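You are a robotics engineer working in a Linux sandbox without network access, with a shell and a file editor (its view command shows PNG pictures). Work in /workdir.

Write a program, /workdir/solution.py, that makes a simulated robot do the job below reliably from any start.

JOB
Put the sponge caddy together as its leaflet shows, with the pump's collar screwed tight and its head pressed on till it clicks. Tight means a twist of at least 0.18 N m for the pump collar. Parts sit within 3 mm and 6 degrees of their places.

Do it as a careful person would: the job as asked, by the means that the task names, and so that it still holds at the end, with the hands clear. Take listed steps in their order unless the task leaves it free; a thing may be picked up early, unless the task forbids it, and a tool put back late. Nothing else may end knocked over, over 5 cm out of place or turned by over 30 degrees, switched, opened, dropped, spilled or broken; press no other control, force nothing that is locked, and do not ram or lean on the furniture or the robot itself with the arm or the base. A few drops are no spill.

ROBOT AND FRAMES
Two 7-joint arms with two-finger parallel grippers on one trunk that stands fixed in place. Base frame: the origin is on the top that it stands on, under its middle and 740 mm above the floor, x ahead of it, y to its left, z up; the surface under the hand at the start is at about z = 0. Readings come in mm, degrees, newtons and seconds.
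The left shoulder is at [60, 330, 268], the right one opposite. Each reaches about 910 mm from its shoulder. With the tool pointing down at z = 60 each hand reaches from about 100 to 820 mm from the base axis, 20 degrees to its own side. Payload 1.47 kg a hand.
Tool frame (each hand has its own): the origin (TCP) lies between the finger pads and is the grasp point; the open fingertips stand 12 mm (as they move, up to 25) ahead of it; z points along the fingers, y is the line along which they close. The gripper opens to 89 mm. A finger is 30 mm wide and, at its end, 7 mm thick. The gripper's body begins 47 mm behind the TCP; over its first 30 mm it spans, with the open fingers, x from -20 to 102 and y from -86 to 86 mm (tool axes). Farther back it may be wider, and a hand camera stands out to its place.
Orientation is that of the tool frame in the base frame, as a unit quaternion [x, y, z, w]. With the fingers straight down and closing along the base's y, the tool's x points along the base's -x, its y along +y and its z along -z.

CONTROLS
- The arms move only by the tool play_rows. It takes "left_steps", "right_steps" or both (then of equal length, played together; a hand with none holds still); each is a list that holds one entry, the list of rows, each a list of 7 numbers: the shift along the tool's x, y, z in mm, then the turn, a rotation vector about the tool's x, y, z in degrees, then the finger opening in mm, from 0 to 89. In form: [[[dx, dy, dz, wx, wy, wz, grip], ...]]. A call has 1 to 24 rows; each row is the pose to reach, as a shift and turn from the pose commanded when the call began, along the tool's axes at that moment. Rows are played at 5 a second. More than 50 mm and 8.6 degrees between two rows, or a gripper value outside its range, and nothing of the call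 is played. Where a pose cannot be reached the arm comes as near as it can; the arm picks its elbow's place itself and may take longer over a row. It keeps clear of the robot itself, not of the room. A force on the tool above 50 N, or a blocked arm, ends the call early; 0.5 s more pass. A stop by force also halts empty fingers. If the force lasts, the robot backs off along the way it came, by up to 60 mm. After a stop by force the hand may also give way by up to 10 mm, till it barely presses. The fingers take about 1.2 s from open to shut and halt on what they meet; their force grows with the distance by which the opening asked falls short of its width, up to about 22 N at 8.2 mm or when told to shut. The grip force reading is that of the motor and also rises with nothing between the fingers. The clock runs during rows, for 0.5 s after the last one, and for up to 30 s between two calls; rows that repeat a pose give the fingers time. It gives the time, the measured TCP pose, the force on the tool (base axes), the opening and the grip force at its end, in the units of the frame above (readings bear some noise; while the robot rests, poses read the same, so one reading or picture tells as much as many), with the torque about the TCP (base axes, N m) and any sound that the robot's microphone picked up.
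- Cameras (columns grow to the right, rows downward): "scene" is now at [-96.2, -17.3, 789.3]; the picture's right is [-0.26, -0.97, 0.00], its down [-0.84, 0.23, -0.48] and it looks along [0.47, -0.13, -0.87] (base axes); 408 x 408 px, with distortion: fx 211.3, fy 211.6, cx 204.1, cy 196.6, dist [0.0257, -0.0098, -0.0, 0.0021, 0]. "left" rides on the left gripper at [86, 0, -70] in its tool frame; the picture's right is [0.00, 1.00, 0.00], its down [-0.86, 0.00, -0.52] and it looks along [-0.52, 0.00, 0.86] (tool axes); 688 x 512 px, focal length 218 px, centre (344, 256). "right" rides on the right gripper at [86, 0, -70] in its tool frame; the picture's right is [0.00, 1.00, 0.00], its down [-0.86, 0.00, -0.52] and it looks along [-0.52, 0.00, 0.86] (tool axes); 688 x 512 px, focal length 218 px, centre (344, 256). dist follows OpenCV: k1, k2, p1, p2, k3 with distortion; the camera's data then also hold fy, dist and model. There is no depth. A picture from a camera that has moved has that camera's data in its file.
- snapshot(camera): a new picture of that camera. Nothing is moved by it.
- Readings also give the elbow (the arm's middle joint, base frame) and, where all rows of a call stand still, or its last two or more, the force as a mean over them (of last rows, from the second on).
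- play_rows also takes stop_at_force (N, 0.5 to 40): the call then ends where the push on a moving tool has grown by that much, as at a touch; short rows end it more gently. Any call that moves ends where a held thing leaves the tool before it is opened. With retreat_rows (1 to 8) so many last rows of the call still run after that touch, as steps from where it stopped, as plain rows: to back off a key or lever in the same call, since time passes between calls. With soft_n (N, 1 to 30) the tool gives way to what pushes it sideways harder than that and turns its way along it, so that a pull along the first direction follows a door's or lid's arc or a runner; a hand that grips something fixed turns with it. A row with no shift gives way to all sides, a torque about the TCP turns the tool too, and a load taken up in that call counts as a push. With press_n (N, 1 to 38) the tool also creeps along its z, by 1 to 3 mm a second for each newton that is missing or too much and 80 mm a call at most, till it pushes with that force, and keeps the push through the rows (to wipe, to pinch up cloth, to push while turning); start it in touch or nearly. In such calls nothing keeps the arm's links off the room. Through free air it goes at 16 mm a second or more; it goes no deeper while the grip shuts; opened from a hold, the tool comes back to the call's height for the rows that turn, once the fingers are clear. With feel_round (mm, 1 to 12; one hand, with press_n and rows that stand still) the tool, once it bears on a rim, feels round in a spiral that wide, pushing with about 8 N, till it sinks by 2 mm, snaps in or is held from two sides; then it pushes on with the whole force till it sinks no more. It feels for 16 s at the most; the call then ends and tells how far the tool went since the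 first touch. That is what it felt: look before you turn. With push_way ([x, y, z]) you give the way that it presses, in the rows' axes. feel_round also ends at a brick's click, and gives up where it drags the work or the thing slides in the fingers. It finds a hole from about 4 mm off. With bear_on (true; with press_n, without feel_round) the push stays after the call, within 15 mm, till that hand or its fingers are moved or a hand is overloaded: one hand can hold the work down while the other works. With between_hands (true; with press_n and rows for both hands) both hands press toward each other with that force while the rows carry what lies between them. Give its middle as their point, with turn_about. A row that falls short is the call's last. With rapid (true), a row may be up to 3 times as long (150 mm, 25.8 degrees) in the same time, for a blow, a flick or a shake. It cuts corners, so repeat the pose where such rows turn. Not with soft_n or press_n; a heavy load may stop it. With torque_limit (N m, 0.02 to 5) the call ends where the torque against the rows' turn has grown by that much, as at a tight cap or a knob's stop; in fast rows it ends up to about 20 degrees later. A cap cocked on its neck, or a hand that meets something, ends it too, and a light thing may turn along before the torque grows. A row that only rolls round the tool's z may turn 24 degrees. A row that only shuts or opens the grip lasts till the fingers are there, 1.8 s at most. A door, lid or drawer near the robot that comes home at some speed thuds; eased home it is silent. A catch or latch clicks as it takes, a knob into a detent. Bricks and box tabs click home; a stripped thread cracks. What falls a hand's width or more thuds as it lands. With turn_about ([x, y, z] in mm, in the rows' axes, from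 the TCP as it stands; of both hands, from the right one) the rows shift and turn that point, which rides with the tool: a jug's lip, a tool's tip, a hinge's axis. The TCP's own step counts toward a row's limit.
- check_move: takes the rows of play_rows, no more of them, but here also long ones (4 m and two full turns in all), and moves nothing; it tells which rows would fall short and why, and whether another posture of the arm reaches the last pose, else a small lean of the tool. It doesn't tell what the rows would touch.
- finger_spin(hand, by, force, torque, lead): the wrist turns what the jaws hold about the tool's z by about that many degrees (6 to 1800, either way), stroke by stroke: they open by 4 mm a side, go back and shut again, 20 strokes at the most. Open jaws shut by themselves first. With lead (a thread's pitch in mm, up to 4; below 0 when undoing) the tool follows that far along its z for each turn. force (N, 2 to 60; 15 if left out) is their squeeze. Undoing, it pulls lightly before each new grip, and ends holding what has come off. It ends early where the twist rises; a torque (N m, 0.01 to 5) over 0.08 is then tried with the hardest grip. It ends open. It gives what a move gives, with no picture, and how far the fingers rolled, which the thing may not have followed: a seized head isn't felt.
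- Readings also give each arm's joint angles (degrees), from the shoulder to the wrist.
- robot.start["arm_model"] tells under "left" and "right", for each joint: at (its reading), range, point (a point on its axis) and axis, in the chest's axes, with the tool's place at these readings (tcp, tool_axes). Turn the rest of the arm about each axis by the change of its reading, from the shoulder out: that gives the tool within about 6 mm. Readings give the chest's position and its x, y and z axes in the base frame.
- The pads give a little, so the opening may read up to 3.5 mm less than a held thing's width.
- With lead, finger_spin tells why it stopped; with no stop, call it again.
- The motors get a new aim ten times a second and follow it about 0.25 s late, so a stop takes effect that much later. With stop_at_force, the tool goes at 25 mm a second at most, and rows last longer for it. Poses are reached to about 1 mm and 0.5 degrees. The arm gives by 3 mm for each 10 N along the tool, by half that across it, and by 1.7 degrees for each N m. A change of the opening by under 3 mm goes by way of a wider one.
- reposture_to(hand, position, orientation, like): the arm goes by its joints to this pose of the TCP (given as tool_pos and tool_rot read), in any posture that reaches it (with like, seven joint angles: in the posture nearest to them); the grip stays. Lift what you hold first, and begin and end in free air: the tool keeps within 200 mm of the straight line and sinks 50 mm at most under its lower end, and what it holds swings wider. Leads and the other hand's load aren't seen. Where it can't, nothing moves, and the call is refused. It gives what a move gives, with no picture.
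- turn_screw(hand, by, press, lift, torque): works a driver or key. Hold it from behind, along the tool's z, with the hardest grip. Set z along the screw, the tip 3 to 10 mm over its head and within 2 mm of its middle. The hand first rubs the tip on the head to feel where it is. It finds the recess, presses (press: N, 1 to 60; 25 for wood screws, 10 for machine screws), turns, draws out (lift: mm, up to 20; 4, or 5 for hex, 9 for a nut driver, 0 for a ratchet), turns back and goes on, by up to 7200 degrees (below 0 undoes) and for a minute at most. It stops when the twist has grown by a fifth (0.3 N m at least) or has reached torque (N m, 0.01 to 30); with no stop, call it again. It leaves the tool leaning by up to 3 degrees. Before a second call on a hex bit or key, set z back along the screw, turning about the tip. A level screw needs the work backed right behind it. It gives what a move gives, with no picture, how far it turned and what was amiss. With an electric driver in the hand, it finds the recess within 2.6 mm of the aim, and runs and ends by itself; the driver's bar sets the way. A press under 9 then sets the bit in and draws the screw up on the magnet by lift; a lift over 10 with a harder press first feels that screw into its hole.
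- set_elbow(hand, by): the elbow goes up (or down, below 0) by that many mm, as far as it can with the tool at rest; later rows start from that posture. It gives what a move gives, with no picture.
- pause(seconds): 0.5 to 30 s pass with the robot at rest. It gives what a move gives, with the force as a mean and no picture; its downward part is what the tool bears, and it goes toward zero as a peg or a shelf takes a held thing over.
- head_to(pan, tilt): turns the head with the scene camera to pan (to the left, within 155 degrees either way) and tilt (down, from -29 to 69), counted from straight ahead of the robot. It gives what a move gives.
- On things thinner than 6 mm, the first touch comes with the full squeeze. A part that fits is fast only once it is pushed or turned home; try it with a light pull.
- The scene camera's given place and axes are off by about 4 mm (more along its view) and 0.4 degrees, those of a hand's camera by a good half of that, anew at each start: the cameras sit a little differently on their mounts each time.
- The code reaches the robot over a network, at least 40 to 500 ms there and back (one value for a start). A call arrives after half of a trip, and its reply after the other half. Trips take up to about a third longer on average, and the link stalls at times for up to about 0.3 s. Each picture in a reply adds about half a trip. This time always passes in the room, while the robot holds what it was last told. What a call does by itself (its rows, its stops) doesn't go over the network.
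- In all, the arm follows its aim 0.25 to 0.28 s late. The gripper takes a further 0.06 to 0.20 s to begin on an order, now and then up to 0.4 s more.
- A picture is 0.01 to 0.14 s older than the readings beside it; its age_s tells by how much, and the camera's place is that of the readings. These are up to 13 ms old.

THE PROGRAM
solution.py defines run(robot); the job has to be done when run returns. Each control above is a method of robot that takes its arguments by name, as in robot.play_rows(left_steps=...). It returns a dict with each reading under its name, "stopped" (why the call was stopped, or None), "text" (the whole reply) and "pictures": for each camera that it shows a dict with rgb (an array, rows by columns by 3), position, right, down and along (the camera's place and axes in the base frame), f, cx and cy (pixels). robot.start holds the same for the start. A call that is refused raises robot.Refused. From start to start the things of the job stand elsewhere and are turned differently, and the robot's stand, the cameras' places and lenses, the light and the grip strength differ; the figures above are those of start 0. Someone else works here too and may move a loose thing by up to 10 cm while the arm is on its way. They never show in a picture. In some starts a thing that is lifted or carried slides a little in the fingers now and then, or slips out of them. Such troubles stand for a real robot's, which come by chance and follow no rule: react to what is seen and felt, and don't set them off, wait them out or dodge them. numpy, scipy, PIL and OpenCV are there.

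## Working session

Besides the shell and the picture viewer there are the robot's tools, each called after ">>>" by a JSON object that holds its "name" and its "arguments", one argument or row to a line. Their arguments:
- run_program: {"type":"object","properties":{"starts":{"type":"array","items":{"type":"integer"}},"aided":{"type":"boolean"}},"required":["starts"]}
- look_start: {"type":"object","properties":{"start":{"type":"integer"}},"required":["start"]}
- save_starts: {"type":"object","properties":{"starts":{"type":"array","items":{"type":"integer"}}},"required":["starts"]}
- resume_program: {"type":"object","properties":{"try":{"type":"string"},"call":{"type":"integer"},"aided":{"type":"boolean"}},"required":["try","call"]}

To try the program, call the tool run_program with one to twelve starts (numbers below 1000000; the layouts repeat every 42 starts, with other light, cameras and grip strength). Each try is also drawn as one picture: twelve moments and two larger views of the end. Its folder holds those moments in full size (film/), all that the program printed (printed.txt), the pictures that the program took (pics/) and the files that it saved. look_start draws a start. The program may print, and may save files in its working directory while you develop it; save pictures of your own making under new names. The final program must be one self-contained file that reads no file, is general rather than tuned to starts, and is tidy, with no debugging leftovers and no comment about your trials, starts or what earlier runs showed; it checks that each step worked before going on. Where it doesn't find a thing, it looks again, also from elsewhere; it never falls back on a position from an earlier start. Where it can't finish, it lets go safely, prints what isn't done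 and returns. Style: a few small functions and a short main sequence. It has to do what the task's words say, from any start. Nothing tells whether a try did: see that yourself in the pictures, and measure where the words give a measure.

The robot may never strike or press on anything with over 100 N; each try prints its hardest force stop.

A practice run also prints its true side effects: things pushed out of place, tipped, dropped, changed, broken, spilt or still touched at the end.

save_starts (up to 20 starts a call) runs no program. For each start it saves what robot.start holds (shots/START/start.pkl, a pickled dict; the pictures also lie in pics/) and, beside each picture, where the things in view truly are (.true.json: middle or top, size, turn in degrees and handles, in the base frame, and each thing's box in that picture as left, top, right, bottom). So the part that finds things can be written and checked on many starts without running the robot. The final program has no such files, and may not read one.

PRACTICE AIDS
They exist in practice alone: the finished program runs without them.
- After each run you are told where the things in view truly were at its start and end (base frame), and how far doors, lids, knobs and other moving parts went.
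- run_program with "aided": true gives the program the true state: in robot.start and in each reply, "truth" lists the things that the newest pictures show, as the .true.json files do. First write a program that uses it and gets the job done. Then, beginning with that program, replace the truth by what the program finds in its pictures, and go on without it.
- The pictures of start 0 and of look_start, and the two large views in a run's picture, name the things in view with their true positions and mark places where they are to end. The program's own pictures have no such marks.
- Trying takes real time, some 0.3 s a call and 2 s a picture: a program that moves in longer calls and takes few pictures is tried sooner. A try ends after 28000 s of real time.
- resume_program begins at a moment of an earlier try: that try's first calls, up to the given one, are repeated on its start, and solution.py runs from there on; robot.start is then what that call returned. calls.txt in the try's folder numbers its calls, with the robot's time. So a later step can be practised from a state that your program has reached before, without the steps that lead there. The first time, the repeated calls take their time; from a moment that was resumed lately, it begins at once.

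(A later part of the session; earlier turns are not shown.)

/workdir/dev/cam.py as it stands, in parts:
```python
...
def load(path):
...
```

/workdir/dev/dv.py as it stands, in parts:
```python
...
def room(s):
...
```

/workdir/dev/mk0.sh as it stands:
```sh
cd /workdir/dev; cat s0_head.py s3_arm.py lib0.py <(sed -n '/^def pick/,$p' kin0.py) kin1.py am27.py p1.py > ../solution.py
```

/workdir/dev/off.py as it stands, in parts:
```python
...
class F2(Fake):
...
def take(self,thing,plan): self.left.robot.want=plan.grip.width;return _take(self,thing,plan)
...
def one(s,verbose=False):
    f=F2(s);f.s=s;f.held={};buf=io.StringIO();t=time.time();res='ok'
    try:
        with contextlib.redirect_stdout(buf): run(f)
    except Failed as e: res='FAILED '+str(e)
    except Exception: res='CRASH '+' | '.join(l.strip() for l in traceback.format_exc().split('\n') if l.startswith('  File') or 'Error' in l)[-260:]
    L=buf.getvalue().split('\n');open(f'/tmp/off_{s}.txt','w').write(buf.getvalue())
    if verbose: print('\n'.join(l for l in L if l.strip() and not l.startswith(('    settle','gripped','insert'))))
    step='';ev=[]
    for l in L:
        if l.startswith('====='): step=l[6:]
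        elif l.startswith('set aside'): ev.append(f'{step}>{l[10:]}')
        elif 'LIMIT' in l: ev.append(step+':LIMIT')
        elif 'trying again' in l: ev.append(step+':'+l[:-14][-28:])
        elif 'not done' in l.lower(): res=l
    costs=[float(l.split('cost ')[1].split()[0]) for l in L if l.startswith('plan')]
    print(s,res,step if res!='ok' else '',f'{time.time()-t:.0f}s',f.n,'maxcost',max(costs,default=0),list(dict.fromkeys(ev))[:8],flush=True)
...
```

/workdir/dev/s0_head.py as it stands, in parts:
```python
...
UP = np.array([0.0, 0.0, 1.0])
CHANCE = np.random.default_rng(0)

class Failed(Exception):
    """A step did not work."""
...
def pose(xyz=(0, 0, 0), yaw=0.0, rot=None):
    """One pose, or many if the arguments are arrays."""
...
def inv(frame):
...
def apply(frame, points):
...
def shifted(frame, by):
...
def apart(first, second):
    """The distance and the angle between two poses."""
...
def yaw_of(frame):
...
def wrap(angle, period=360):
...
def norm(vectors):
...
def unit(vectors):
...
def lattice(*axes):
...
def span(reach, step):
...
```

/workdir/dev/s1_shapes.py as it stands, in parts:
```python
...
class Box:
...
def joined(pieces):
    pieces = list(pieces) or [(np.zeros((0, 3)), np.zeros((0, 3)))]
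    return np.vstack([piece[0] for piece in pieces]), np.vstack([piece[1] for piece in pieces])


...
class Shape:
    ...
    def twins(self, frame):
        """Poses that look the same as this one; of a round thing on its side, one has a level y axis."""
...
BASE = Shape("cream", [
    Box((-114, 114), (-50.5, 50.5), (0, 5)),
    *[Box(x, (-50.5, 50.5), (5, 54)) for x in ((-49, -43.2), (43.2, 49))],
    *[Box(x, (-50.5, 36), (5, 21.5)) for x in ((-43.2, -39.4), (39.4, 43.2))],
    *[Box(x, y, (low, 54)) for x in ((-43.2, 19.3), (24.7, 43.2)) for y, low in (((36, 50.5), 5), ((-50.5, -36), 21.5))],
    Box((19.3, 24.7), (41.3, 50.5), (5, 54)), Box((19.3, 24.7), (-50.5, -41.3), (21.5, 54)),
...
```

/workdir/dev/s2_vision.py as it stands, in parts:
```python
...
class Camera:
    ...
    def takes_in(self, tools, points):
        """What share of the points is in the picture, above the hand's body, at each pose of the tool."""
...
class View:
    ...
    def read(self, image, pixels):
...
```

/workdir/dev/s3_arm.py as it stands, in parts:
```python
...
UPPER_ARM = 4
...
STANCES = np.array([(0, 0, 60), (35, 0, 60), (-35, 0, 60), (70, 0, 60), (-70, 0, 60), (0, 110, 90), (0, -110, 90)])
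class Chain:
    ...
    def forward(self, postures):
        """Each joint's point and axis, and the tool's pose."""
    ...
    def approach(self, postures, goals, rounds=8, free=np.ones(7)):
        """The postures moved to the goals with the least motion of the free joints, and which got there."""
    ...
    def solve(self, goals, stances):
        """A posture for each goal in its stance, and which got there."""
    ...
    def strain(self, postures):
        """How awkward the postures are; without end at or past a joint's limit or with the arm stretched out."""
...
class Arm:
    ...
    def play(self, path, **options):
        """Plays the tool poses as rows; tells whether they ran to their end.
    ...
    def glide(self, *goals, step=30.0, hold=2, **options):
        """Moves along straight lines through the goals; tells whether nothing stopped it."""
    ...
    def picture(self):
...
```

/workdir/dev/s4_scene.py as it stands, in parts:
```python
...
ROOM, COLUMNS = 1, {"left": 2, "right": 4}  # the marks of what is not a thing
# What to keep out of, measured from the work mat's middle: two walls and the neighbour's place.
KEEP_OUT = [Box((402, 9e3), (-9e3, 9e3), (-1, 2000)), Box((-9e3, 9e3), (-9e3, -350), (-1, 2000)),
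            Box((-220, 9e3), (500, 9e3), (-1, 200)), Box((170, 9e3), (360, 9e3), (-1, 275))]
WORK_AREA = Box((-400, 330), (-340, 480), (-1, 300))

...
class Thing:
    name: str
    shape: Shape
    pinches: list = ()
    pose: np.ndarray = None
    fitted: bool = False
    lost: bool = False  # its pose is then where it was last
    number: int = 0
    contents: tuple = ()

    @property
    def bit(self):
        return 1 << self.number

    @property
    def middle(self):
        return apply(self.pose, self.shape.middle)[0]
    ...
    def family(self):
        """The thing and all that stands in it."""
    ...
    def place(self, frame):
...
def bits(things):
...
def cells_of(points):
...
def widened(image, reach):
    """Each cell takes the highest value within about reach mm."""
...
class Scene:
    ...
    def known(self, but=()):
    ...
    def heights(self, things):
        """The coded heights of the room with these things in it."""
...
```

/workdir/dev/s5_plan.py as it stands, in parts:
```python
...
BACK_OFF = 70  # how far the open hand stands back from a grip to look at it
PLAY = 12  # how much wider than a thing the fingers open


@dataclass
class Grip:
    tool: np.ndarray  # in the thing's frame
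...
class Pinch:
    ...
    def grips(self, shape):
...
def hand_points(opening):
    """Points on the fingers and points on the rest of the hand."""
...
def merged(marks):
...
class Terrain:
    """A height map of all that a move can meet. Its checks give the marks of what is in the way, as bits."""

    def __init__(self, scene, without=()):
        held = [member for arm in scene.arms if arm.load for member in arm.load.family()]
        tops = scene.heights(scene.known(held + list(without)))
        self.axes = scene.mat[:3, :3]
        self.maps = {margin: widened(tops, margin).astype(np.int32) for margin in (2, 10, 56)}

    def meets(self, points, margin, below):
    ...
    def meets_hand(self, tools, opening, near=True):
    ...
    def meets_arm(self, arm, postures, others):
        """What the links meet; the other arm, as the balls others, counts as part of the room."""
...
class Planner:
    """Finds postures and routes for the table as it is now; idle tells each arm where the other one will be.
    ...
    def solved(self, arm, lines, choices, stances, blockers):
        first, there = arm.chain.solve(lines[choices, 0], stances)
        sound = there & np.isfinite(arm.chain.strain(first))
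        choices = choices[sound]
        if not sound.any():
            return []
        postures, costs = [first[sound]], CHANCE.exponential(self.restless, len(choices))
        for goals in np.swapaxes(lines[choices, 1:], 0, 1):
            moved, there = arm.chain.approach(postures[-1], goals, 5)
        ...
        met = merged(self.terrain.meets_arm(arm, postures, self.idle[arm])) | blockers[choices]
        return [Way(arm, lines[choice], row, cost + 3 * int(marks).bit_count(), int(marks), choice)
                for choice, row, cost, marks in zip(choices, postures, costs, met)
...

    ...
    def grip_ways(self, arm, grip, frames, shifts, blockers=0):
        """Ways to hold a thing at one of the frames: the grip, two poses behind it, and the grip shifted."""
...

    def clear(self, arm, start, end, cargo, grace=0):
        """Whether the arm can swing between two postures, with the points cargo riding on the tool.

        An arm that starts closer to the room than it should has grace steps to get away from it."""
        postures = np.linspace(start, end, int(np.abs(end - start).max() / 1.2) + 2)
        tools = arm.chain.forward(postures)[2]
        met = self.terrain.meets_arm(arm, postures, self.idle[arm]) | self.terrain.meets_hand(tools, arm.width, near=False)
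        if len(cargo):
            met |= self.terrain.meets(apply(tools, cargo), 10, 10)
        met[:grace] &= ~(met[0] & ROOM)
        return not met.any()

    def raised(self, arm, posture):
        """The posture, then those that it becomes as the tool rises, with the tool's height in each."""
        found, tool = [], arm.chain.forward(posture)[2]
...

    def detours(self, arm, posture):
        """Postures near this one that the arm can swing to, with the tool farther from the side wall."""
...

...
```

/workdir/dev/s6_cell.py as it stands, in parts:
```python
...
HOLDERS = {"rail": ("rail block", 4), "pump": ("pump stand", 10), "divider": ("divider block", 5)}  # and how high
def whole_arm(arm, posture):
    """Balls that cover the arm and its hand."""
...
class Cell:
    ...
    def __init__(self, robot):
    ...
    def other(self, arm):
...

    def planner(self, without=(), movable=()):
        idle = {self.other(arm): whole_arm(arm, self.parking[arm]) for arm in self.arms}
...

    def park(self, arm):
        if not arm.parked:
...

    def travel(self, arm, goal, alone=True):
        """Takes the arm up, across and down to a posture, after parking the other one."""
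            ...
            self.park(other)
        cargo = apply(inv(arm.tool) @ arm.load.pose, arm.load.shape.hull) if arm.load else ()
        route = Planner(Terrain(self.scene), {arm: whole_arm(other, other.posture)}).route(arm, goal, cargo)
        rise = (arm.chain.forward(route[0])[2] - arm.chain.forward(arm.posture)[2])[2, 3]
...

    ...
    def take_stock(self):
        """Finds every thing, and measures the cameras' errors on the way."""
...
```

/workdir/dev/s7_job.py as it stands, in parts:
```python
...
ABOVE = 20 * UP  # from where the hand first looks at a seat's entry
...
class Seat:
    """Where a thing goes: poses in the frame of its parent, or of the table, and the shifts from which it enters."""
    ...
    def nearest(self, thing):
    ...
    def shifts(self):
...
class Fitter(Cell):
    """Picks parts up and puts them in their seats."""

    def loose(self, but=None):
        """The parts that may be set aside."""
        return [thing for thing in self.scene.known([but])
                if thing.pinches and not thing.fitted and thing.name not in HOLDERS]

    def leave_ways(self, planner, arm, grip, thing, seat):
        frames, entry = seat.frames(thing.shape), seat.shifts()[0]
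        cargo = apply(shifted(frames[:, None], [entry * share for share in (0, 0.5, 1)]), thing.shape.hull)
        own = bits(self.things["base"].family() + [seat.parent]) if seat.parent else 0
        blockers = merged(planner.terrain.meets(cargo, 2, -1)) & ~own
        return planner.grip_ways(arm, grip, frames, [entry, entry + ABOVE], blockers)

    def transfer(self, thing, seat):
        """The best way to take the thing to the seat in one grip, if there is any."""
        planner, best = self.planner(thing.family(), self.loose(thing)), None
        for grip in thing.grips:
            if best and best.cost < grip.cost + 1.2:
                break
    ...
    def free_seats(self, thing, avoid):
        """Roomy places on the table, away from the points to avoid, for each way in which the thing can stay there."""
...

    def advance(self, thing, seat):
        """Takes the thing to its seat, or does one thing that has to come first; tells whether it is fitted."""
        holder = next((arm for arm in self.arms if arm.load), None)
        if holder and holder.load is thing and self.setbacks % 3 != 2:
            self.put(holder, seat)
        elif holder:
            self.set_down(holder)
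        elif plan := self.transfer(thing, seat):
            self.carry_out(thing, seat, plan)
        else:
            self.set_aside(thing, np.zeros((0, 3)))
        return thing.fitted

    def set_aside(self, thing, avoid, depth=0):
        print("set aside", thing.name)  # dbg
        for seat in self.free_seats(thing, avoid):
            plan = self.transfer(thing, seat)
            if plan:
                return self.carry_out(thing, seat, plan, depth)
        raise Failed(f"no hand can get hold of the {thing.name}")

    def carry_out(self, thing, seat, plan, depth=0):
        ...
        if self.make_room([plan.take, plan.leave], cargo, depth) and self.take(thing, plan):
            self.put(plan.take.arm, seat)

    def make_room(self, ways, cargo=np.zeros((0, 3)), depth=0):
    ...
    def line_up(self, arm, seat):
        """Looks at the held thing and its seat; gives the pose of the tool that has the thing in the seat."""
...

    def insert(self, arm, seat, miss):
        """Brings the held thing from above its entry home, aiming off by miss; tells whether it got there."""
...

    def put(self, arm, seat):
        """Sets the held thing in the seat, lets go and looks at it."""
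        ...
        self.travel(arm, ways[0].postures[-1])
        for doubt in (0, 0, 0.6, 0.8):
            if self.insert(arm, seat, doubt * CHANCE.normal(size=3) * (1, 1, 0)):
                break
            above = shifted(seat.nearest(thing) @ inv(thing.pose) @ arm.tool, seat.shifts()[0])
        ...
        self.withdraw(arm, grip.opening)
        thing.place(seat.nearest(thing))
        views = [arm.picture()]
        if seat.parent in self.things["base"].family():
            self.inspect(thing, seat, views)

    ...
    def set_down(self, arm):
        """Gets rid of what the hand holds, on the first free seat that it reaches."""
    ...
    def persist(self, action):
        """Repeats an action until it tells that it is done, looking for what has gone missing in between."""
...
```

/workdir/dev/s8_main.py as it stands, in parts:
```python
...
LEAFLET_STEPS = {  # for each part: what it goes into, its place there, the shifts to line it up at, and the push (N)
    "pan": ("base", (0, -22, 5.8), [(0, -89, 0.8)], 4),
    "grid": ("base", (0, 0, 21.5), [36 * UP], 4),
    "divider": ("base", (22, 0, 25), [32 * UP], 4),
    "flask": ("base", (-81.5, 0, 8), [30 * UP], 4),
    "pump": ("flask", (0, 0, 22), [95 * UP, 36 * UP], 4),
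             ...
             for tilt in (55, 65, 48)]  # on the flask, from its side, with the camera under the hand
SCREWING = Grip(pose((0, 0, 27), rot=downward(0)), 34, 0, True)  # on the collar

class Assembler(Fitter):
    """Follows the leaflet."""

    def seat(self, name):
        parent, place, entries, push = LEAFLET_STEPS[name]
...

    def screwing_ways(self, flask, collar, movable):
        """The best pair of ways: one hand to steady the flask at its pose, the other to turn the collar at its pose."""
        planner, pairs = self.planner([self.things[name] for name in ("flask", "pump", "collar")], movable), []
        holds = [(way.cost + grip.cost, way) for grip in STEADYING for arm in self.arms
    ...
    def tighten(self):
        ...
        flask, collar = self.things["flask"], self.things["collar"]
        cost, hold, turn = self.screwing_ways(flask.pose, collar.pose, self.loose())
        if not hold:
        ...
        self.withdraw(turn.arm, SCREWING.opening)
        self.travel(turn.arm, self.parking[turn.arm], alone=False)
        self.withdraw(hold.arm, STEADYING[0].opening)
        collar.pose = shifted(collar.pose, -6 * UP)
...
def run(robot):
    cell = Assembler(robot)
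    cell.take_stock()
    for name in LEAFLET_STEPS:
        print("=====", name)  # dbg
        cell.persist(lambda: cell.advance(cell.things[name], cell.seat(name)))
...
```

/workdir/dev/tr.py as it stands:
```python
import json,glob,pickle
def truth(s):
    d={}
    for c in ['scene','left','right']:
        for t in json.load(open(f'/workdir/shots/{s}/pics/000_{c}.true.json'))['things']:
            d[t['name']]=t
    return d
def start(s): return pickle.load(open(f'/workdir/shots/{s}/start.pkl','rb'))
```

```bash
cd /workdir/dev; cat > ed.py <<'EOF'
def sub(f,a,b,n=1):
    f='/workdir/dev/'+f;s=open(f).read(); assert a in s,(f,a); open(f,'w').write(s.replace(a,b,n))
def cut(f,a,b,new):
    """replace from the start of a up to the start of b (or the end)"""
    f='/workdir/dev/'+f;s=open(f).read();i=s.index(a);j=s.index(b,i) if b else len(s);open(f,'w').write(s[:i]+new+s[j:])
EOF
python3 - <<'EOF'
from ed import *
cut('s5_plan.py','    def detours(',None,'''    def vias(self, arm, first, last):
        """Postures to try on a detour: away from the side wall, upright halfway, and then ever farther afield."""
        for posture in (first, last):
            goals = shifted(arm.chain.forward(posture)[2], lattice((0, -50, 50), (60, 120), (0, -60)) @ self.terrain.axes.T)
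            yield from arm.chain.approach(np.tile(posture, (len(goals), 1)), goals)[0]
        turn, roll = (first[0] + first[2] + last[0] + last[2]) / 2, (first[6] + last[6]) / 2
        for swing, lean, bend in lattice((0, -40, 40), (0, -25), (60, 100)):
            yield np.array([turn - swing, lean, swing, bend, 0, 180 - bend - lean, roll])
        for spread in np.linspace(8, 40, 500):
            yield first + (last - first) * np.clip(CHANCE.uniform(-0.5, 1.5), 0, 1) + spread * CHANCE.normal(size=7)

    def route(self, arm, goal, cargo):
        """The postures to swing through, from straight above the arm to straight above the goal, kept low."""
        ups, downs = self.raised(arm, arm.posture), self.raised(arm, goal)
        for height in np.arange(min(ups[0][0], downs[0][0], 470), 480, 15):
            ends = [next((posture for z, posture in side if z >= height - 7), side[-1][1]) for side in (ups, downs)]
            if self.clear(arm, *ends, cargo):
                return ends
        trees = [[[end]] for end in ends]
        for via in (via for via in self.vias(arm, *ends) if np.isfinite(arm.chain.strain(via))):
            for tree in trees:
                paths = [tree[0]] + sorted(tree[1:], key=lambda path: norm(path[-1] - via))[:2]
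                path = next((path for path in paths if self.clear(arm, path[-1], via, cargo, 10 * (len(path) == 1))), None)
                tree += [path + [via]] if path else []
            if trees[0][-1][-1] is trees[1][-1][-1]:
                return trees[0][-1] + trees[1][-1][-2::-1]
        raise Failed(f"there is no free route for the {arm.name} arm")
''')
cut('s7_job.py','    def leave_ways(','    def transfer(','''    def leave_ways(self, planner, arm, grip, thing, seat):
        """Ways to set the thing in the seat with this grip; those that see little of the seat's owner cost more."""
        frames, entry = seat.frames(thing.shape), seat.shifts()[0]
        cargo = apply(shifted(frames[:, None], [entry * share for share in (0, 0.5, 1)]), thing.shape.hull)
        own = bits(self.things["base"].family() + [seat.parent]) if seat.parent else 0
        blockers = merged(planner.terrain.meets(cargo, 2, -1)) & ~own
        ways = planner.grip_ways(arm, grip, frames, [entry, entry + ABOVE], blockers)
        for way in ways if seat.parent else ():
            way.cost += 10 * max(0, 0.6 - arm.camera.takes_in(way.tools[-2], apply(seat.origin, seat.parent.shape.hull)))
        return sorted(ways, key=lambda way: way.cost)

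''')
cut('s7_job.py','    def advance(','    def set_aside(','''    def advance(self, thing, seat):
        """Takes the thing to its seat, or does one thing that has to come first; tells whether it is there."""
        holder = next((arm for arm in self.arms if arm.load), None)
        if holder and holder.load is thing and self.setbacks % 3 != 2:
            self.put(holder, seat)
        elif holder:
            self.set_down(holder)
        elif (plan := self.transfer(thing, seat)) and not self.worth_relaying(thing, plan):
            self.carry_out(thing, seat, plan)
        else:
            self.set_aside(thing, np.zeros((0, 3)))
        return thing.fitted

    def worth_relaying(self, thing, plan):
        """Whether the thing is better set down in the open first and gripped anew."""
        if plan.cost < 4 or thing.moves or thing.name in HOLDERS or thing.shape is BASE:
            return False
        relay = self.transfer(thing, next(self.free_seats(thing, np.zeros((0, 3)))))
        return relay is not None and relay.cost < plan.cost - 1

''')
sub('s4_scene.py','''    number: int = 0
''','''    moves: int = 0  # how often it has been set down
    number: int = 0
''')
sub('s7_job.py','''        thing.place(seat.nearest(thing))
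        views = [arm.picture()]
''','''        thing.place(seat.nearest(thing))
        thing.moves += 1
        views = [arm.picture()]
''')
sub('s7_job.py','''                if thing.pinches and not thing.fitted and thing.name not in HOLDERS]''','''                if thing.pinches and not thing.fitted and thing.name not in (*HOLDERS, "base")]''')
sub('s8_main.py','''    def screwing_ways(''','''    def seat_cost(self, thing, seat):
        """How awkward it is to set the thing in its seat."""
        planner, best = self.planner([thing], self.loose(thing)), np.inf
        for grip, arm in product(thing.grips, self.arms):
            if grip.firm and grip.cost < min(best - 0.5, 3):
                best = min([best] + [grip.cost + way.cost - IN_THE_WAY * way.blockers.bit_count()
                                     for way in self.leave_ways(planner, arm, grip, thing, seat)])
        return best

    def site_cost(self, site):
        """How awkward the worst step is with the base at this pose, found by going through the steps in thought."""
        kept, costs = {thing: dict(vars(thing)) for thing in self.things.values()}, []
        self.things["base"].pose = site
        for name in LEAFLET_STEPS:
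            thing, seat = self.things[name], self.seat(name)
            costs.append(self.seat_cost(thing, seat))
            thing.pose, thing.fitted = seat.nearest(thing), True
            seat.parent.contents += (thing,)
            if name == "collar":
                costs.append(self.screwing_ways(self.things["flask"].pose, thing.pose)[0] - 3)
            if max(costs) == np.inf:
                break
        for thing, state in kept.items():
            vars(thing).update(state)
        print("site", site[:2, 3].round(), yaw_of(site).round(), np.round(costs, 1))  # dbg
        return max(costs)

    def sites(self):
        """Other poses for the base with room for its drawer: within both arms' reach, free and near ones first."""
        base = self.things["base"]
        sites = (self.scene.mat @ pose(lattice(span(120, 20), span(220, 20), [0])[:, None], np.arange(0, 360, 20))).reshape(-1, 4, 4)
        marks = Terrain(self.scene, [base]).meets(apply(sites, SITE), 10, 0)
        sites, marks = (values[marks & ~bits(self.loose()) == 0] for values in (sites, marks))
        reaches = norm(apply(sites, [(-81, 0, 0), (0, -160, 0), (81, 0, 0)])[:, None, :, :2]
                       - np.array([arm.chain.shoulder[None, :2] for arm in self.arms]))
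        beyond = np.abs(reaches - reaches.clip(270, 640))
        costs = (beyond[..., 0].sum(1) + beyond[..., 1:].min(1).sum(1)) / 40 + [int(mark).bit_count() for mark in marks]
        costs += norm((sites - base.pose)[:, :3, 3]) / 200 + np.abs(yaw_of(inv(base.pose) @ sites)) / 150
        for _ in range(min(len(sites), 12)):
            best = sites[costs.argmin()]
            yield best
            costs += 2 * (norm(apply(sites, (100, 0, 0)) - apply(best, (100, 0, 0)))[:, 0] < 50)

    def choose_site(self):
        """A seat for the base if the job cannot be done well where it stands."""
        base = self.things["base"]
        best, cost = None, self.site_cost(base.pose) - 1
        for site in self.sites() if cost > 2 else ():
            seat = Seat(None, site[None], [8 * UP], 4)
            plan = self.transfer(base, seat)
            if plan and (new_cost := self.site_cost(site)) < cost:
                best, cost = seat, new_cost
            if cost < 2:
                break
        return best

    def site_base(self):
        """Moves the base if that is needed; tells whether it stands well."""
        base = self.things["base"]
        self.site = self.site or self.choose_site()
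        if self.site and apart(base.pose, self.site.places[0])[0] + apart(base.pose, self.site.places[0])[1] > 12:
            self.advance(base, self.site)
            return False
        return True

    def screwing_ways(''')
sub('s8_main.py','''    """Follows the leaflet."""
''','''    """Follows the leaflet."""
    site = None
''')
sub('s8_main.py','def screwing_ways(self, flask, collar, movable):','def screwing_ways(self, flask, collar):')
sub('s8_main.py','"collar")], movable), []','"collar")], self.loose()), []')
sub('s8_main.py','collar.pose, self.loose())','collar.pose)')
sub('s8_main.py','''SCREWING =''','''SITE = np.vstack([lattice(span(120, 20), span(56, 14), [3]), lattice(span(48, 16), np.arange(-185, -60, 15), [3])])
SCREWING =''')
sub('s8_main.py','''    cell.take_stock()
''','''    cell.take_stock()
    cell.persist(cell.site_base)
''')
sub('s8_main.py','''        self.travel(turn.arm, self.parking[turn.arm], alone=False)
''','''        self.park(turn.arm)
''')
sub('s5_plan.py','cost + 3 * int(marks)','cost + IN_THE_WAY * int(marks)')
sub('s5_plan.py','''PLAY = 12''','''IN_THE_WAY = 2.5  # the cost of having to set a thing aside
PLAY = 12''')
EOF
sed -i "s/    step='';ev=\[\]/    step='';ev=['SITES%d'%sum(l.startswith('site') for l in L)]+['MOVED']*any(l.startswith('plan base') for l in L)/" off.py
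python3 off.py -v 4 | cut -c1-220
```

```text
site [ 400. -172.] 95.0 [inf]
site [ 335. -154.] 140.0 [ 3.6  0.2  0.8  0.2  0.2  0.2 -0.7  0.3  0.2  0.1  0.4]
site [ 355. -134.] 20.0 [ 1.9  0.1  0.7  0.1  0.1  0.1 -0.3  0.4  0.2  0.1  0.6]
plan base left grip 0.0 cost 0.5 (0, [52, 42, 0, 86, 0, 52, -33], 0) (0, [58, 36, 0, 97, 0, 47, -102], 0)
===== pan
set aside pan
plan pan left grip 0.0 cost 2.8 (0, [76, 36, 0, 102, 0, 42, -18], 8) (0, [61, 47, 0, 82, 0, 51, 1], 0)
set aside flask
plan flask left grip 0.0 cost 0.3 (0, [76, 19, 0, 118, 0, 43, -3], 0) (0, [41, 13, 0, 128, 0, 40, -4], 0)
plan pan right grip 1.1 cost 3.6 (15, [45, -24, 0, 177, -15, 40, -28], 0) (15, [16, 1, 0, 153, 31, 31, 59], 0)
===== grid
plan grid right grip 0.0 cost 1.0 (0, [-12, -11, 0, 168, 0, 23, -87], 0) (0, [34, -2, 0, 153, 0, 29, -76], 0)
===== divider
plan divider right grip 0.6 cost 1.2 (0, [-11, 3, 0, 144, 0, 33, -7], 0) (0, [33, -3, 0, 147, 0, 36, -77], 0)
===== flask
plan flask left grip 0.0 cost 0.6 (0, [41, 13, 0, 128, 0, 40, -4], 0) (0, [66, 23, 0, 111, 0, 46, -4], 0)
===== pump
plan pump left grip 0.0 cost 0.3 (0, [35, 27, 0, 97, 0, 56, -7], 0) (0, [66, 17, 0, 108, 0, 55, -4], 0)
===== collar
set aside collar
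no hand can get hold of the collar; trying again
set aside collar
no hand can get hold of the collar; trying again
set aside collar
no hand can get hold of the collar; trying again
set aside collar
no hand can get hold of the collar; trying again
set aside collar
no hand can get hold of the collar; trying again
set aside collar
no hand can get hold of the collar; trying again
set aside collar
no hand can get hold of the collar; trying again
set aside collar
4 FAILED no hand can get hold of the collar collar 32s 200 maxcost 3.6 ['SITES3', 'MOVED', 'pan>pan', 'pan>flask', 'collar>collar', 'collar:d can get hold of the collar']
```

```bash
cd /workdir/dev; cat > why.py <<'EOF'
from off import *
def why(c,th):
    pl=c.planner(th.family(),c.loose(th));names={1:'room',2:'colL',4:'colR',**{t.bit:t.name for t in c.things.values()}}
    nm=lambda m:'+'.join(v for k,v in names.items() if m&k) or 'free'
    print(th.name,th.pose[:3,3].round(),apply(inv(c.scene.mat),th.pose[:3,3]).round(),[norm((th.middle-a.chain.shoulder)[:2]).round() for a in c.arms])
    import collections
    for g in th.grips[:14]:
        tools=th.shape.twins(th.pose)@g.tool
        h=pl.terrain.meets_hand(tools,g.opening)
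        out=[]
        for a in c.arms:
            q,ok=a.chain.solve(tools,np.tile(STANCES[0],(len(tools),1)));ok&=np.isfinite(a.chain.strain(q))
            m=pl.terrain.meets_arm(a,q,pl.idle[a])
            out.append((dict(collections.Counter(nm(x) for x in (m|h)[ok])),len(pl.grip_ways(a,g,th.shape.twins(th.pose),[40*UP]))))
        print(round(g.cost,1),round(np.degrees(np.arccos(-g.tool[2,2]))),dict(collections.Counter(nm(x) for x in h)),out)
if __name__=='__main__':
    s=int(sys.argv[1]);f=F2(s);f.s=s;f.held={};c=Assembler(f);c.take_stock();why(c,c.things[sys.argv[2]])
EOF
python3 why.py 4 collar | cut -c1-260; python3 why.py 12 collar | cut -c1-260
```

```text
collar [668.  52.   0.] [[272. 248.   0.]] [np.float64(669.0), np.float64(718.0)]
0.0 0 {'room': 3, 'room+leaflet': 3, 'leaflet': 15, 'pump stand+leaflet': 1, 'pump stand+pump+leaflet': 2} [({'room': 3, 'room+leaflet': 17, 'room+pump stand+leaflet': 1, 'room+pump stand+pump+leaflet': 2}, 0), ({'room': 3, 'room+leaflet': 3, 'leaflet': 15, 'p
0.5 15 {'room': 7, 'room+leaflet': 14, 'room+pump stand+pump+leaflet': 3} [({'room': 7, 'room+leaflet': 8, 'room+pump stand+pump+leaflet': 3}, 0), ({'room': 2, 'room+leaflet': 7, 'room+pump stand+pump+leaflet': 2}, 0)]
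0.5 15 {'room+leaflet': 24} [({'room+leaflet': 19}, 0), ({'room+leaflet': 12}, 0)]
0.6 0 {'room': 3, 'room+leaflet': 3, 'leaflet': 15, 'pump stand+leaflet': 1, 'pump stand+pump+leaflet': 2} [({'room': 3, 'room+leaflet': 17, 'room+pump stand+leaflet': 1, 'room+pump stand+pump+leaflet': 2}, 0), ({'room': 3, 'room+leaflet': 3, 'leaflet': 15, 'p
1.0 30 {'room': 9, 'room+pump stand+leaflet': 1, 'room+pump stand+pump+leaflet': 4, 'room+leaflet': 10} [({'room': 7, 'room+pump stand+leaflet': 1, 'room+pump stand+pump+leaflet': 4, 'room+leaflet': 2}, 0), ({'room': 2, 'room+pump stand+leaflet': 1, 'room+pump
1.0 30 {'room+leaflet': 19, 'room': 3, 'room+pump stand+leaflet': 1, 'room+pump stand+pump+leaflet': 1} [({'room': 2, 'room+leaflet': 9, 'room+pump stand+leaflet': 1, 'room+pump+leaflet': 2, 'room+pump stand+pump+leaflet': 1}, 0), ({'room+leaflet': 6, 'room': 
1.1 15 {'room': 7, 'leaflet': 8, 'pump stand+pump+leaflet': 3, 'room+leaflet': 6} [({'room': 7, 'room+leaflet': 3, 'room+pump stand+pump+leaflet': 3, 'leaflet': 5}, 0), ({'room': 2, 'leaflet': 7, 'pump stand+pump+leaflet': 2}, 0)]
1.1 15 {'leaflet': 24} [({'leaflet': 5, 'room+leaflet': 14}, 0), ({'leaflet': 11, 'room+leaflet': 1}, 0)]
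1.2 0 {'room': 3, 'room+leaflet': 3, 'leaflet': 15, 'pump stand+leaflet': 1, 'pump stand+pump+leaflet': 2} [({'room': 3, 'room+leaflet': 17, 'room+pump stand+leaflet': 1, 'room+pump stand+pump+leaflet': 2}, 0), ({'room': 3, 'room+leaflet': 3, 'leaflet': 15, 'p
1.5 45 {'room': 10, 'room+pump stand+leaflet': 1, 'room+pump stand+pump+leaflet': 4, 'room+leaflet': 9} [({'room': 6, 'room+pump stand+leaflet': 1, 'room+pump stand+pump+leaflet': 4, 'room+leaflet': 1}, 0), ({'room': 2, 'room+pump stand+leaflet': 1, 'room+pump
1.5 45 {'room+leaflet': 9, 'room': 10, 'room+pump stand+leaflet': 1, 'room+pump stand+pump+leaflet': 4} [({'room': 7, 'room+pump stand+leaflet': 1, 'room+pump stand+pump+leaflet': 4, 'room+leaflet': 1}, 0), ({'room+leaflet': 2, 'room': 2, 'room+pump stand+leaf
1.6 30 {'room': 8, 'free': 1, 'pump stand+leaflet': 1, 'pump stand+pump+leaflet': 3, 'pump+leaflet': 1, 'leaflet': 5, 'room+leaflet': 5} [({'room': 7, 'room+pump stand+leaflet': 1, 'room+pump stand+pump+leaflet': 1, 'pump stand+pump+leaflet': 2, 'pump+leaflet'
1.6 30 {'leaflet': 11, 'room+leaflet': 8, 'room': 2, 'free': 1, 'pump stand+leaflet': 1, 'pump+leaflet': 1} [({'room': 2, 'room+leaflet': 6, 'room+pump stand+leaflet': 1, 'room+pump+leaflet': 1, 'pump+leaflet': 3, 'leaflet': 2}, 0), ({'leaflet': 4, 'room+leafl
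1.7 15 {'room': 7, 'leaflet': 8, 'pump stand+pump+leaflet': 3, 'room+leaflet': 6} [({'room': 7, 'room+leaflet': 2, 'room+pump stand+pump+leaflet': 2, 'pump stand+pump+leaflet': 1, 'leaflet': 5}, 0), ({'room': 2, 'leaflet': 7, 'pump stand+pump+leaflet': 2}, 0)]
collar [660.  73.   0.] [[269. 269.   0.]] [np.float64(653.0), np.float64(723.0)]
0.0 0 {'room+leaflet': 7, 'room': 1, 'leaflet': 16} [({'room+leaflet': 21, 'room': 1}, 0), ({'room+leaflet': 7, 'room': 1, 'leaflet': 14}, 0)]
0.5 15 {'room': 5, 'room+leaflet': 19} [({'room': 5, 'room+leaflet': 16}, 0), ({'room+leaflet': 10}, 0)]
0.5 15 {'room+leaflet': 24} [({'room+leaflet': 22}, 0), ({'room+leaflet': 12}, 0)]
0.6 0 {'room+leaflet': 7, 'room': 1, 'leaflet': 16} [({'room+leaflet': 21, 'room': 1}, 0), ({'room+leaflet': 7, 'room': 1, 'leaflet': 14}, 0)]
1.0 30 {'room': 7, 'room+leaflet': 15, 'room+pump stand+pump+leaflet': 2} [({'room': 7, 'room+leaflet': 7, 'room+pump stand+pump+leaflet': 2}, 0), ({'room': 1, 'room+leaflet': 9, 'room+pump stand+pump+leaflet': 2}, 0)]
1.0 30 {'room+leaflet': 23, 'room': 1} [({'room+leaflet': 15, 'room': 1}, 0), ({'room+leaflet': 12}, 0)]
1.1 15 {'room': 6, 'room+leaflet': 7, 'leaflet': 11} [({'room': 6, 'room+leaflet': 11, 'leaflet': 4}, 0), ({'room': 1, 'room+leaflet': 1, 'leaflet': 8}, 0)]
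1.1 15 {'room+leaflet': 14, 'leaflet': 10} [({'room+leaflet': 22}, 0), ({'room+leaflet': 7, 'leaflet': 5}, 0)]
1.2 0 {'room+leaflet': 6, 'room': 2, 'leaflet': 16} [({'room+leaflet': 20, 'room': 2}, 0), ({}, 0)]
1.5 45 {'room': 8, 'room+leaflet': 11, 'room+pump stand+leaflet': 1, 'room+pump stand+pump+leaflet': 2, 'room+rail block+leaflet': 2} [({'room': 7, 'room+leaflet': 2, 'room+pump stand+pump+leaflet': 3, 'room+rail block+rail+leaflet': 2}, 0), ({'room': 1, 'room
1.5 45 {'room+leaflet': 16, 'room': 8} [({'room+leaflet': 2, 'room': 7, 'room+pump+leaflet': 2, 'room+pump stand+pump+leaflet': 1, 'room+rail+leaflet': 2}, 0), ({'room+rail+leaflet': 4, 'room+leaflet': 2, 'room': 1, 'room+pump+leaflet': 2, 'room+pump stand+pum
1.6 30 {'room': 7, 'room+leaflet': 8, 'leaflet': 7, 'pump stand+pump+leaflet': 2} [({'room': 6, 'room+leaflet': 3, 'room+pump stand+pump+leaflet': 1, 'pump stand+pump+leaflet': 1, 'leaflet': 4}, 0), ({'room': 1, 'room+leaflet': 2, 'leaflet': 7, 'pump stand+pum
1.6 30 {'leaflet': 14, 'room+leaflet': 9, 'room': 1} [({'leaflet': 5, 'room+leaflet': 10}, 0), ({'leaflet': 9, 'room+leaflet': 3}, 0)]
1.7 15 {'room': 6, 'room+leaflet': 7, 'leaflet': 11} [({'room': 6, 'room+leaflet': 9, 'leaflet': 5}, 0), ({'room': 1, 'room+leaflet': 1, 'leaflet': 8}, 0)]
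```

```bash
cd /workdir/dev; python3 - <<'EOF'
from dv import *
import collections
D=collections.defaultdict(list)
for s in range(42):
    M=room(s);seen={}
    for cam in('scene','left','right'):
        for t in json.load(open(f'/workdir/shots/{s}/pics/000_{cam}.true.json'))['things']:
            c=apply(inv(M),t['centre'])[0];key=t['name']+('2' if t['name']=='leaflet' and c[1]>300 else '')
            seen[key]=np.r_[c,wrap(t['yaw']-yaw_of(M)),t['size']]
    for k,v in seen.items(): D[k].append(v)
for k,v in D.items():
    v=np.array(v);print(k,len(v),v[:,:4].min(0).round(),v[:,:4].max(0).round(),v[0,4:])
EOF
```

```text
caddy base 42 [-191. -163.   27. -180.] [ 34.  66.  27. 179.] [228. 102.  54.]
drip pan 40 [-274. -286.   11. -174.] [-15.  -3.  11. 179.] [ 88. 113.  21.]
drain grid 42 [-276. -289.   16. -178.] [140.   1.  16. 170.] [84. 70. 32.]
sponge divider 42 [   8. -267.   30. -120.] [ 194. -151.   30.  -56.] [ 4. 80. 50.]
soap flask 42 [-335. -133.   56. -172.] [218. 358.  56. 177.] [ 52.  52. 112.]
pump unit 42 [  11.  137.   76. -126.] [195. 276.  76. -67.] [ 26.  26. 132.]
brush pot 42 [-278.  -74.   24. -166.] [162. 374.  24. 174.] [52. 52. 48.]
knob brush 42 [-306.  -88.   40. -171.] [211. 321.  40. 176.] [41. 41. 80.]
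rail bow 42 [  95.  -32.   75. -101.] [145.  26.  75. -78.] [207.  14. 142.]
pump collar 42 [-258. -129.   10. -177.] [278. 368.  10. 179.] [34. 34. 19.]
pump head 42 [-292. -109.   11. -178.] [134. 332.  11. 167.] [54. 27. 21.]
slotted block 38 [   8. -252.   11. -120.] [ 194. -151.   11.  -56.] [48. 60. 22.]
turned pump stand 42 [  11.  137.   50. -126.] [195. 276.  50. -67.] [ 60.  60. 100.]
leaflet 36 [286. -69. 133. -91.] [299.  62. 133. -88.] [420. 193. 265.]
long drilled block 38 [  96.  -32.   17. -101.] [146.  25.  17. -78.] [240.  60.  34.]
scrap tray 36 [-85. 395.  11.   0.] [-85. 395.  11.   0.] [135. 100.  22.]
leaflet2 6 [274. 580. 133. -90.] [274. 580. 133. -90.] [420. 193. 265.]
tap handle 4 [ 95. 643.  17. -90.] [ 95. 643.  17. -90.] [108.  42.  34.]
new tap cartridge 2 [-132.  675.   42.  -90.] [-132.  675.   42.  -90.] [35. 38. 84.]
```

View /workdir/shots/12/pics/000_left.png

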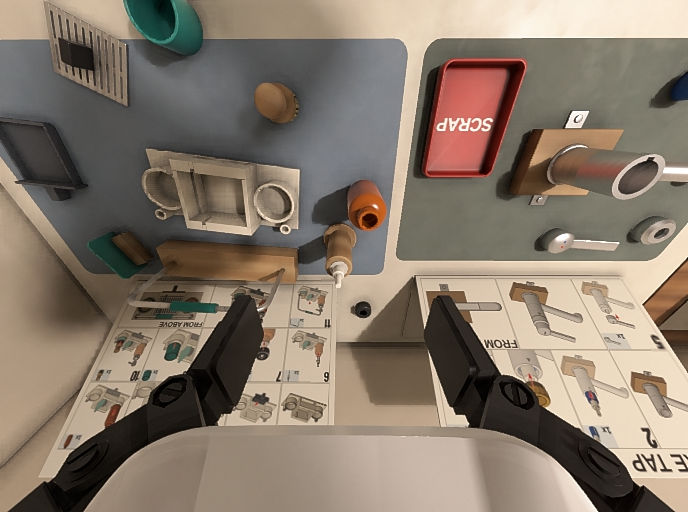

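```bash
cd /workdir/dev; python3 - <<'EOF'
from ed import *
cut('s4_scene.py','# What to keep out of','WORK_AREA','''# What to keep out of, measured from the work mat's middle: two walls, the next work place and its sloping board.
KEEP_OUT = [Box((402, 9e3), (-9e3, 9e3), (-1, 2000)), Box((-9e3, 9e3), (-9e3, -350), (-1, 2000)),
            Box((-220, 9e3), (500, 9e3), (-1, 200)),
            *[Box((176 + 0.56 * z, 9e3), (366, 9e3), (-1, z + 10)) for z in range(0, 270, 10)]]
''')
cut('s5_plan.py','    def __init__(self, scene, without=()):','@dataclass\nclass Way','''    def __init__(self, scene, without=(), margin=10):
        held = [member for arm in scene.arms if arm.load for member in arm.load.family()]
        tops = scene.heights(scene.known(held + list(without)))
        self.axes, self.margin = scene.mat[:3, :3], margin
        self.maps = {reach: widened(tops, reach).astype(np.int32) for reach in {2, 10, margin, 46 + margin}}

    def meets(self, points, reach, below):
        tops = self.maps[reach].take(cells_of(points))
        return merged((points[..., 2] - below < tops // 32 / 2) << tops % 32)

    def meets_hand(self, tools, opening, near=True):
        fingers, rest = (apply(tools, points) for points in hand_points(round(opening)))
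        if near:
            return self.meets(fingers, 2, 0.4) | self.meets(rest, self.margin, 3)
        return self.meets(fingers, 10, 8) | self.meets(rest, 10, 5)

    def meets_arm(self, arm, postures, others):
        """What the links meet; the other arm, as the balls others, counts as part of the room."""
        balls = arm.chain.balls(postures)[0]
        upper, lower = (self.meets(part, 46 + self.margin, 42 + self.margin) for part in np.split(balls, [UPPER_ARM], -2))
        return upper & ~COLUMNS[arm.name] | lower | ROOM * (norm(balls[..., None, :] - others).min((-1, -2)) < 110)


''')
cut('s6_cell.py','    def planner(','    def park(','''    def terrain(self, without=()):
        """The table's heights; after setbacks, the hand and the arm may go closer to things."""
        return Terrain(self.scene, without, (10, 6, 4, 2)[min(self.setbacks, 3)])

    def planner(self, without=(), movable=()):
        idle = {self.other(arm): whole_arm(arm, self.parking[arm]) for arm in self.arms}
        return Planner(self.terrain(without), idle, bits(movable), 0.3 * self.setbacks)

''')
sub('s6_cell.py','route = Planner(Terrain(self.scene),','route = Planner(self.terrain(),')
EOF
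python3 off.py 4 12 & python3 off.py 0 17; wait
```

```text
0 FAILED the pan cannot be set there with this grip pan 24s 14 maxcost 2.4 ['SITES1', 'pan>pan', 'pan: free route for the left arm', 'pan: be set there with this grip']
4 ok  27s 380 maxcost 3.6 ['SITES3', 'MOVED', 'pan>pan', 'pan>flask']
12 ok  21s 375 maxcost 5.5 ['SITES1', 'pan>pan', 'pan>pot', 'collar>collar', 'collar:d can get hold of the collar']
17 ok  38s 412 maxcost 6.2 ['SITES4', 'MOVED', '>grid', 'pan>pan']
```

```bash
cd /workdir/dev; cut -c1-200 /tmp/off_0.txt | grep -v '^$' | head -12; timeout 100 python3 t13.py 0 2>&1 | cut -c1-330 | head -8; grep -v '^$' /tmp/off_17.txt | cut -c1-200 | head -20
```

```text
site [ 260. -127.] 177.0 [ 0.9  0.2  0.8  0.2  0.1  0.1 -0.6  0.3  0.2  0.2  0.5]
===== pan
set aside pan
plan pan left grip 2.0 cost 2.4 (0, [75, 58, 0, 62, 0, 60, -14], 0) (0, [73, 51, 0, 74, 0, 55, 13], 0)
gripped pan 3.0 [0. 0. 0.]
there is no free route for the left arm; trying again
the pan cannot be set there with this grip; trying again
there is no free route for the left arm; trying again
the pan cannot be set there with this grip; trying again
the pan cannot be set there with this grip; trying again
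there is no free route for the left arm; trying again
the pan cannot be set there with this grip; trying again
left up [ 75.  58.  -0.  62.  -0.  60. -14.] [ 236. -335.   30.] 225 arm [0 0 0 0 0 0 0 0 0 0 0 0 0 0] hand [1 0 0 0 0 0 0 0 0 0 0 0 0 0]
left down [73. 49. -0. 74. -0. 58. 13.] [ 257. -301.   58.] 283 arm [0 0 0 0 0 0 0 0 0 0 0 0 0 0 0 0] hand [0 0 0 0 0 0 0 0 0 0 0 0 0 0 0 0]
site [ 399. -235.] -90.0 [ 3.7  0.4  1.   0.1  0.1  0.1 -1.2  0.5  0.4  0.3  0.3]
site [ 390. -238.] -100.0 [ 3.8  0.3  0.9  0.1  0.2  0.1 -1.2  0.5  0.5  0.3  0.3]
site [ 410. -238.] -80.0 [ 3.7  0.4  1.1  0.1  0.1  0.1 -1.2  0.5  0.4  0.3  0.3]
site [ 370. -178.] 0.0 [ 1.5  0.2  0.8  0.1  0.1  0.1 -0.4  0.4  0.3  0.3  0.5]
plan base left grip 0.0 cost 2.9 (0, [62, 44, 0, 83, 0, 53, -28], 0) (0, [61, 43, 0, 85, 0, 52, 61], 65536)
set aside grid
plan grid left grip 0.0 cost 0.3 (0, [71, 32, 0, 108, 0, 40, -29], 0) (0, [77, 22, 0, 124, 0, 34, -13], 0)
gripped grid 10.0 [0. 0. 0.]
insert grid [ 0. -0. -2.] [0. 0. 0.] None 
plan base left grip 0.0 cost 0.9 (0, [62, 44, 0, 83, 0, 53, 152], 0) (0, [61, 43, 0, 85, 0, 52, -119], 0)
gripped base 14.5 [0. 0. 0.]
insert base [-0.   0.  -2.5] [0. 0. 0.] None 
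===== pan
set aside pan
plan pan right grip 0.0 cost 1.4 (0, [-22, -13, 0, 171, 0, 21, -3], 0) (0, [-3, -7, 0, 165, 0, 21, -3], 0)
gripped pan 14.0 [0. 0. 0.]
insert pan [ 0. -0. -2.] [0. 0. 0.] None 
plan pan right grip 1.2 cost 6.2 (0, [-35, -11, 35, 165, 15, 25, 166], 0) (0, [15, -5, 0, 159, 0, 26, 105], 0)
gripped pan 14.0 [0. 0. 0.]
insert pan [-0.   2.5 -0. ] [0. 0. 0.] None 
```

```bash
cd /workdir/dev; python3 - <<'EOF'
from ed import *
cut('s5_plan.py','    def clear(','    def raised(','''    def clear(self, arm, start, end, cargo, grace=0):
        """Whether the arm can swing between two postures, with the points cargo riding on the tool.

        An arm that starts closer to something than it should has grace steps to get away from it."""
        postures = np.linspace(start, end, int(np.abs(end - start).max() / 1.2) + 2)
        tools, terrain = arm.chain.forward(postures)[2], self.terrain
        links = terrain.meets_arm(arm, postures, self.idle[arm])
        links[:grace] &= ~(links[0] & ROOM)
        close, wide = apply(tools[:grace], cargo), apply(tools[grace:], cargo)
        return not any(marks.any() for marks in (
            links, terrain.meets_hand(tools[:grace], arm.width), terrain.meets(close, 2, 10),
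            terrain.meets_hand(tools[grace:], arm.width, near=False), terrain.meets(wide, 10, 10)))

''')
sub('s6_cell.py','if arm.load else ()\n','if arm.load else NOWHERE\n')
sub('s0_head.py','CHANCE =','NOWHERE = np.zeros((0, 3))\nCHANCE =')
s=open('s7_job.py').read().replace('np.zeros((0, 3))','NOWHERE');open('s7_job.py','w').write(s)
sub('s1_shapes.py','[(np.zeros((0, 3)), np.zeros((0, 3)))]','[(NOWHERE, NOWHERE)]')
sub('s7_job.py','''        if holder and holder.load is thing and self.setbacks % 3 != 2:
            self.put(holder, seat)
''','''        if holder and self.setbacks % 3 != 2:
            self.put(holder, self.errand)
''')
sub('s7_job.py','''            self.put(plan.take.arm, seat)
''','''            self.errand = seat
            self.put(plan.take.arm, seat)
''')
sub('s7_job.py','''    """Picks parts up and puts them in their seats."""
''','''    """Picks parts up and puts them in their seats."""
    errand = None  # the seat that the held thing is bound for
''')
sub('s7_job.py','''        for way in ways if seat.parent else ():
            way.cost += 10 * max(0, 0.6 - arm.camera.takes_in(way.tools[-2], apply(seat.origin, seat.parent.shape.hull)))
''','''        for way in ways:
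            if seat.parent:
                seen = arm.camera.takes_in(way.tools[-2], apply(seat.origin, seat.parent.shape.hull))
                way.cost += 10 * max(0, 0.6 - seen)
            elif thing.shape.period == 360 and len(frames) > 1:
                way.cost += abs(yaw_of(inv(self.things["base"].pose) @ way.tools[0] @ inv(grip.tool))) / 120
''')
sub('s7_job.py','''with this grip; those that see little of the seat's owner cost more."""''','''with this grip.

        It costs more to see little of the seat's owner, or to leave a thing turned otherwise than the base."""''')
sub('s8_main.py','(0, -160, 0)','(0, -230, 0)')
cut('s7_job.py','    def insert(','    def put(','''    def insert(self, arm, seat):
        """Brings the held thing from above its entry home, feeling for the way in; tells whether it got there."""
        shifts, home = seat.shifts(), self.line_up(arm, seat)
        for last, shift in zip([shifts[0] + ABOVE, *shifts], shifts):
            if not arm.glide(shifted(home, last), shifted(home, shift), step=5, stop_at_force=5):
                print("stopped before entry", (arm.tool - home)[:3, 3].round(1), arm.force)  # dbg
                return False
            home = self.line_up(arm, seat)
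        outward = unit(shifts[-1])
        arm.glide(shifted(home, shifts[-1]))
        for feel in (2, 3, 0):
            arm.glide(shifted(home, -outward * (0.5 + 0.5 * seat.push)), step=4, stop_at_force=seat.push)
            left = (arm.tool - home)[:3, 3] @ outward
            print("insert", arm.load.name, (arm.tool - home)[:3, 3].round(1), arm.force, arm.stopped, arm.heard)  # dbg
            if left < 1.8 or not feel or not seat.parent:
                return left < 1.8
            arm.play(arm.aim[None], press_n=5, feel_round=feel, push_way=(-outward @ arm.aim[:3, :3]).tolist())
            print("felt", (arm.tool - home)[:3, 3].round(1), arm.force, arm.stopped, arm.text[:600])  # dbg
            home = shifted(arm.tool, -outward * ((arm.tool - home)[:3, 3] @ outward))

''')
sub('s7_job.py','''        for doubt in (0, 0, 0.6, 0.8):
            if self.insert(arm, seat, doubt * CHANCE.normal(size=3) * (1, 1, 0)):
''','''        for _ in range(3):
            if self.insert(arm, seat):
''')
EOF
python3 off.py 0 4 & python3 off.py 17 5; wait; bash mk.sh
```

```text
17 ok  44s 408 maxcost 4.6 ['SITES4', 'MOVED', '>grid', 'pan>pan']
0 FAILED the work does not get on pan 61s 726 maxcost 3.0 ['SITES1', 'pan>pan']
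4 ok  28s 374 maxcost 4.1 ['SITES3', 'MOVED', 'pan>pan']
5 ok  82s 489 maxcost 7.2 ['SITES6', 'MOVED', '>collar', '>head', 'pan>pan', 'pan>collar', 'pan>head']
```

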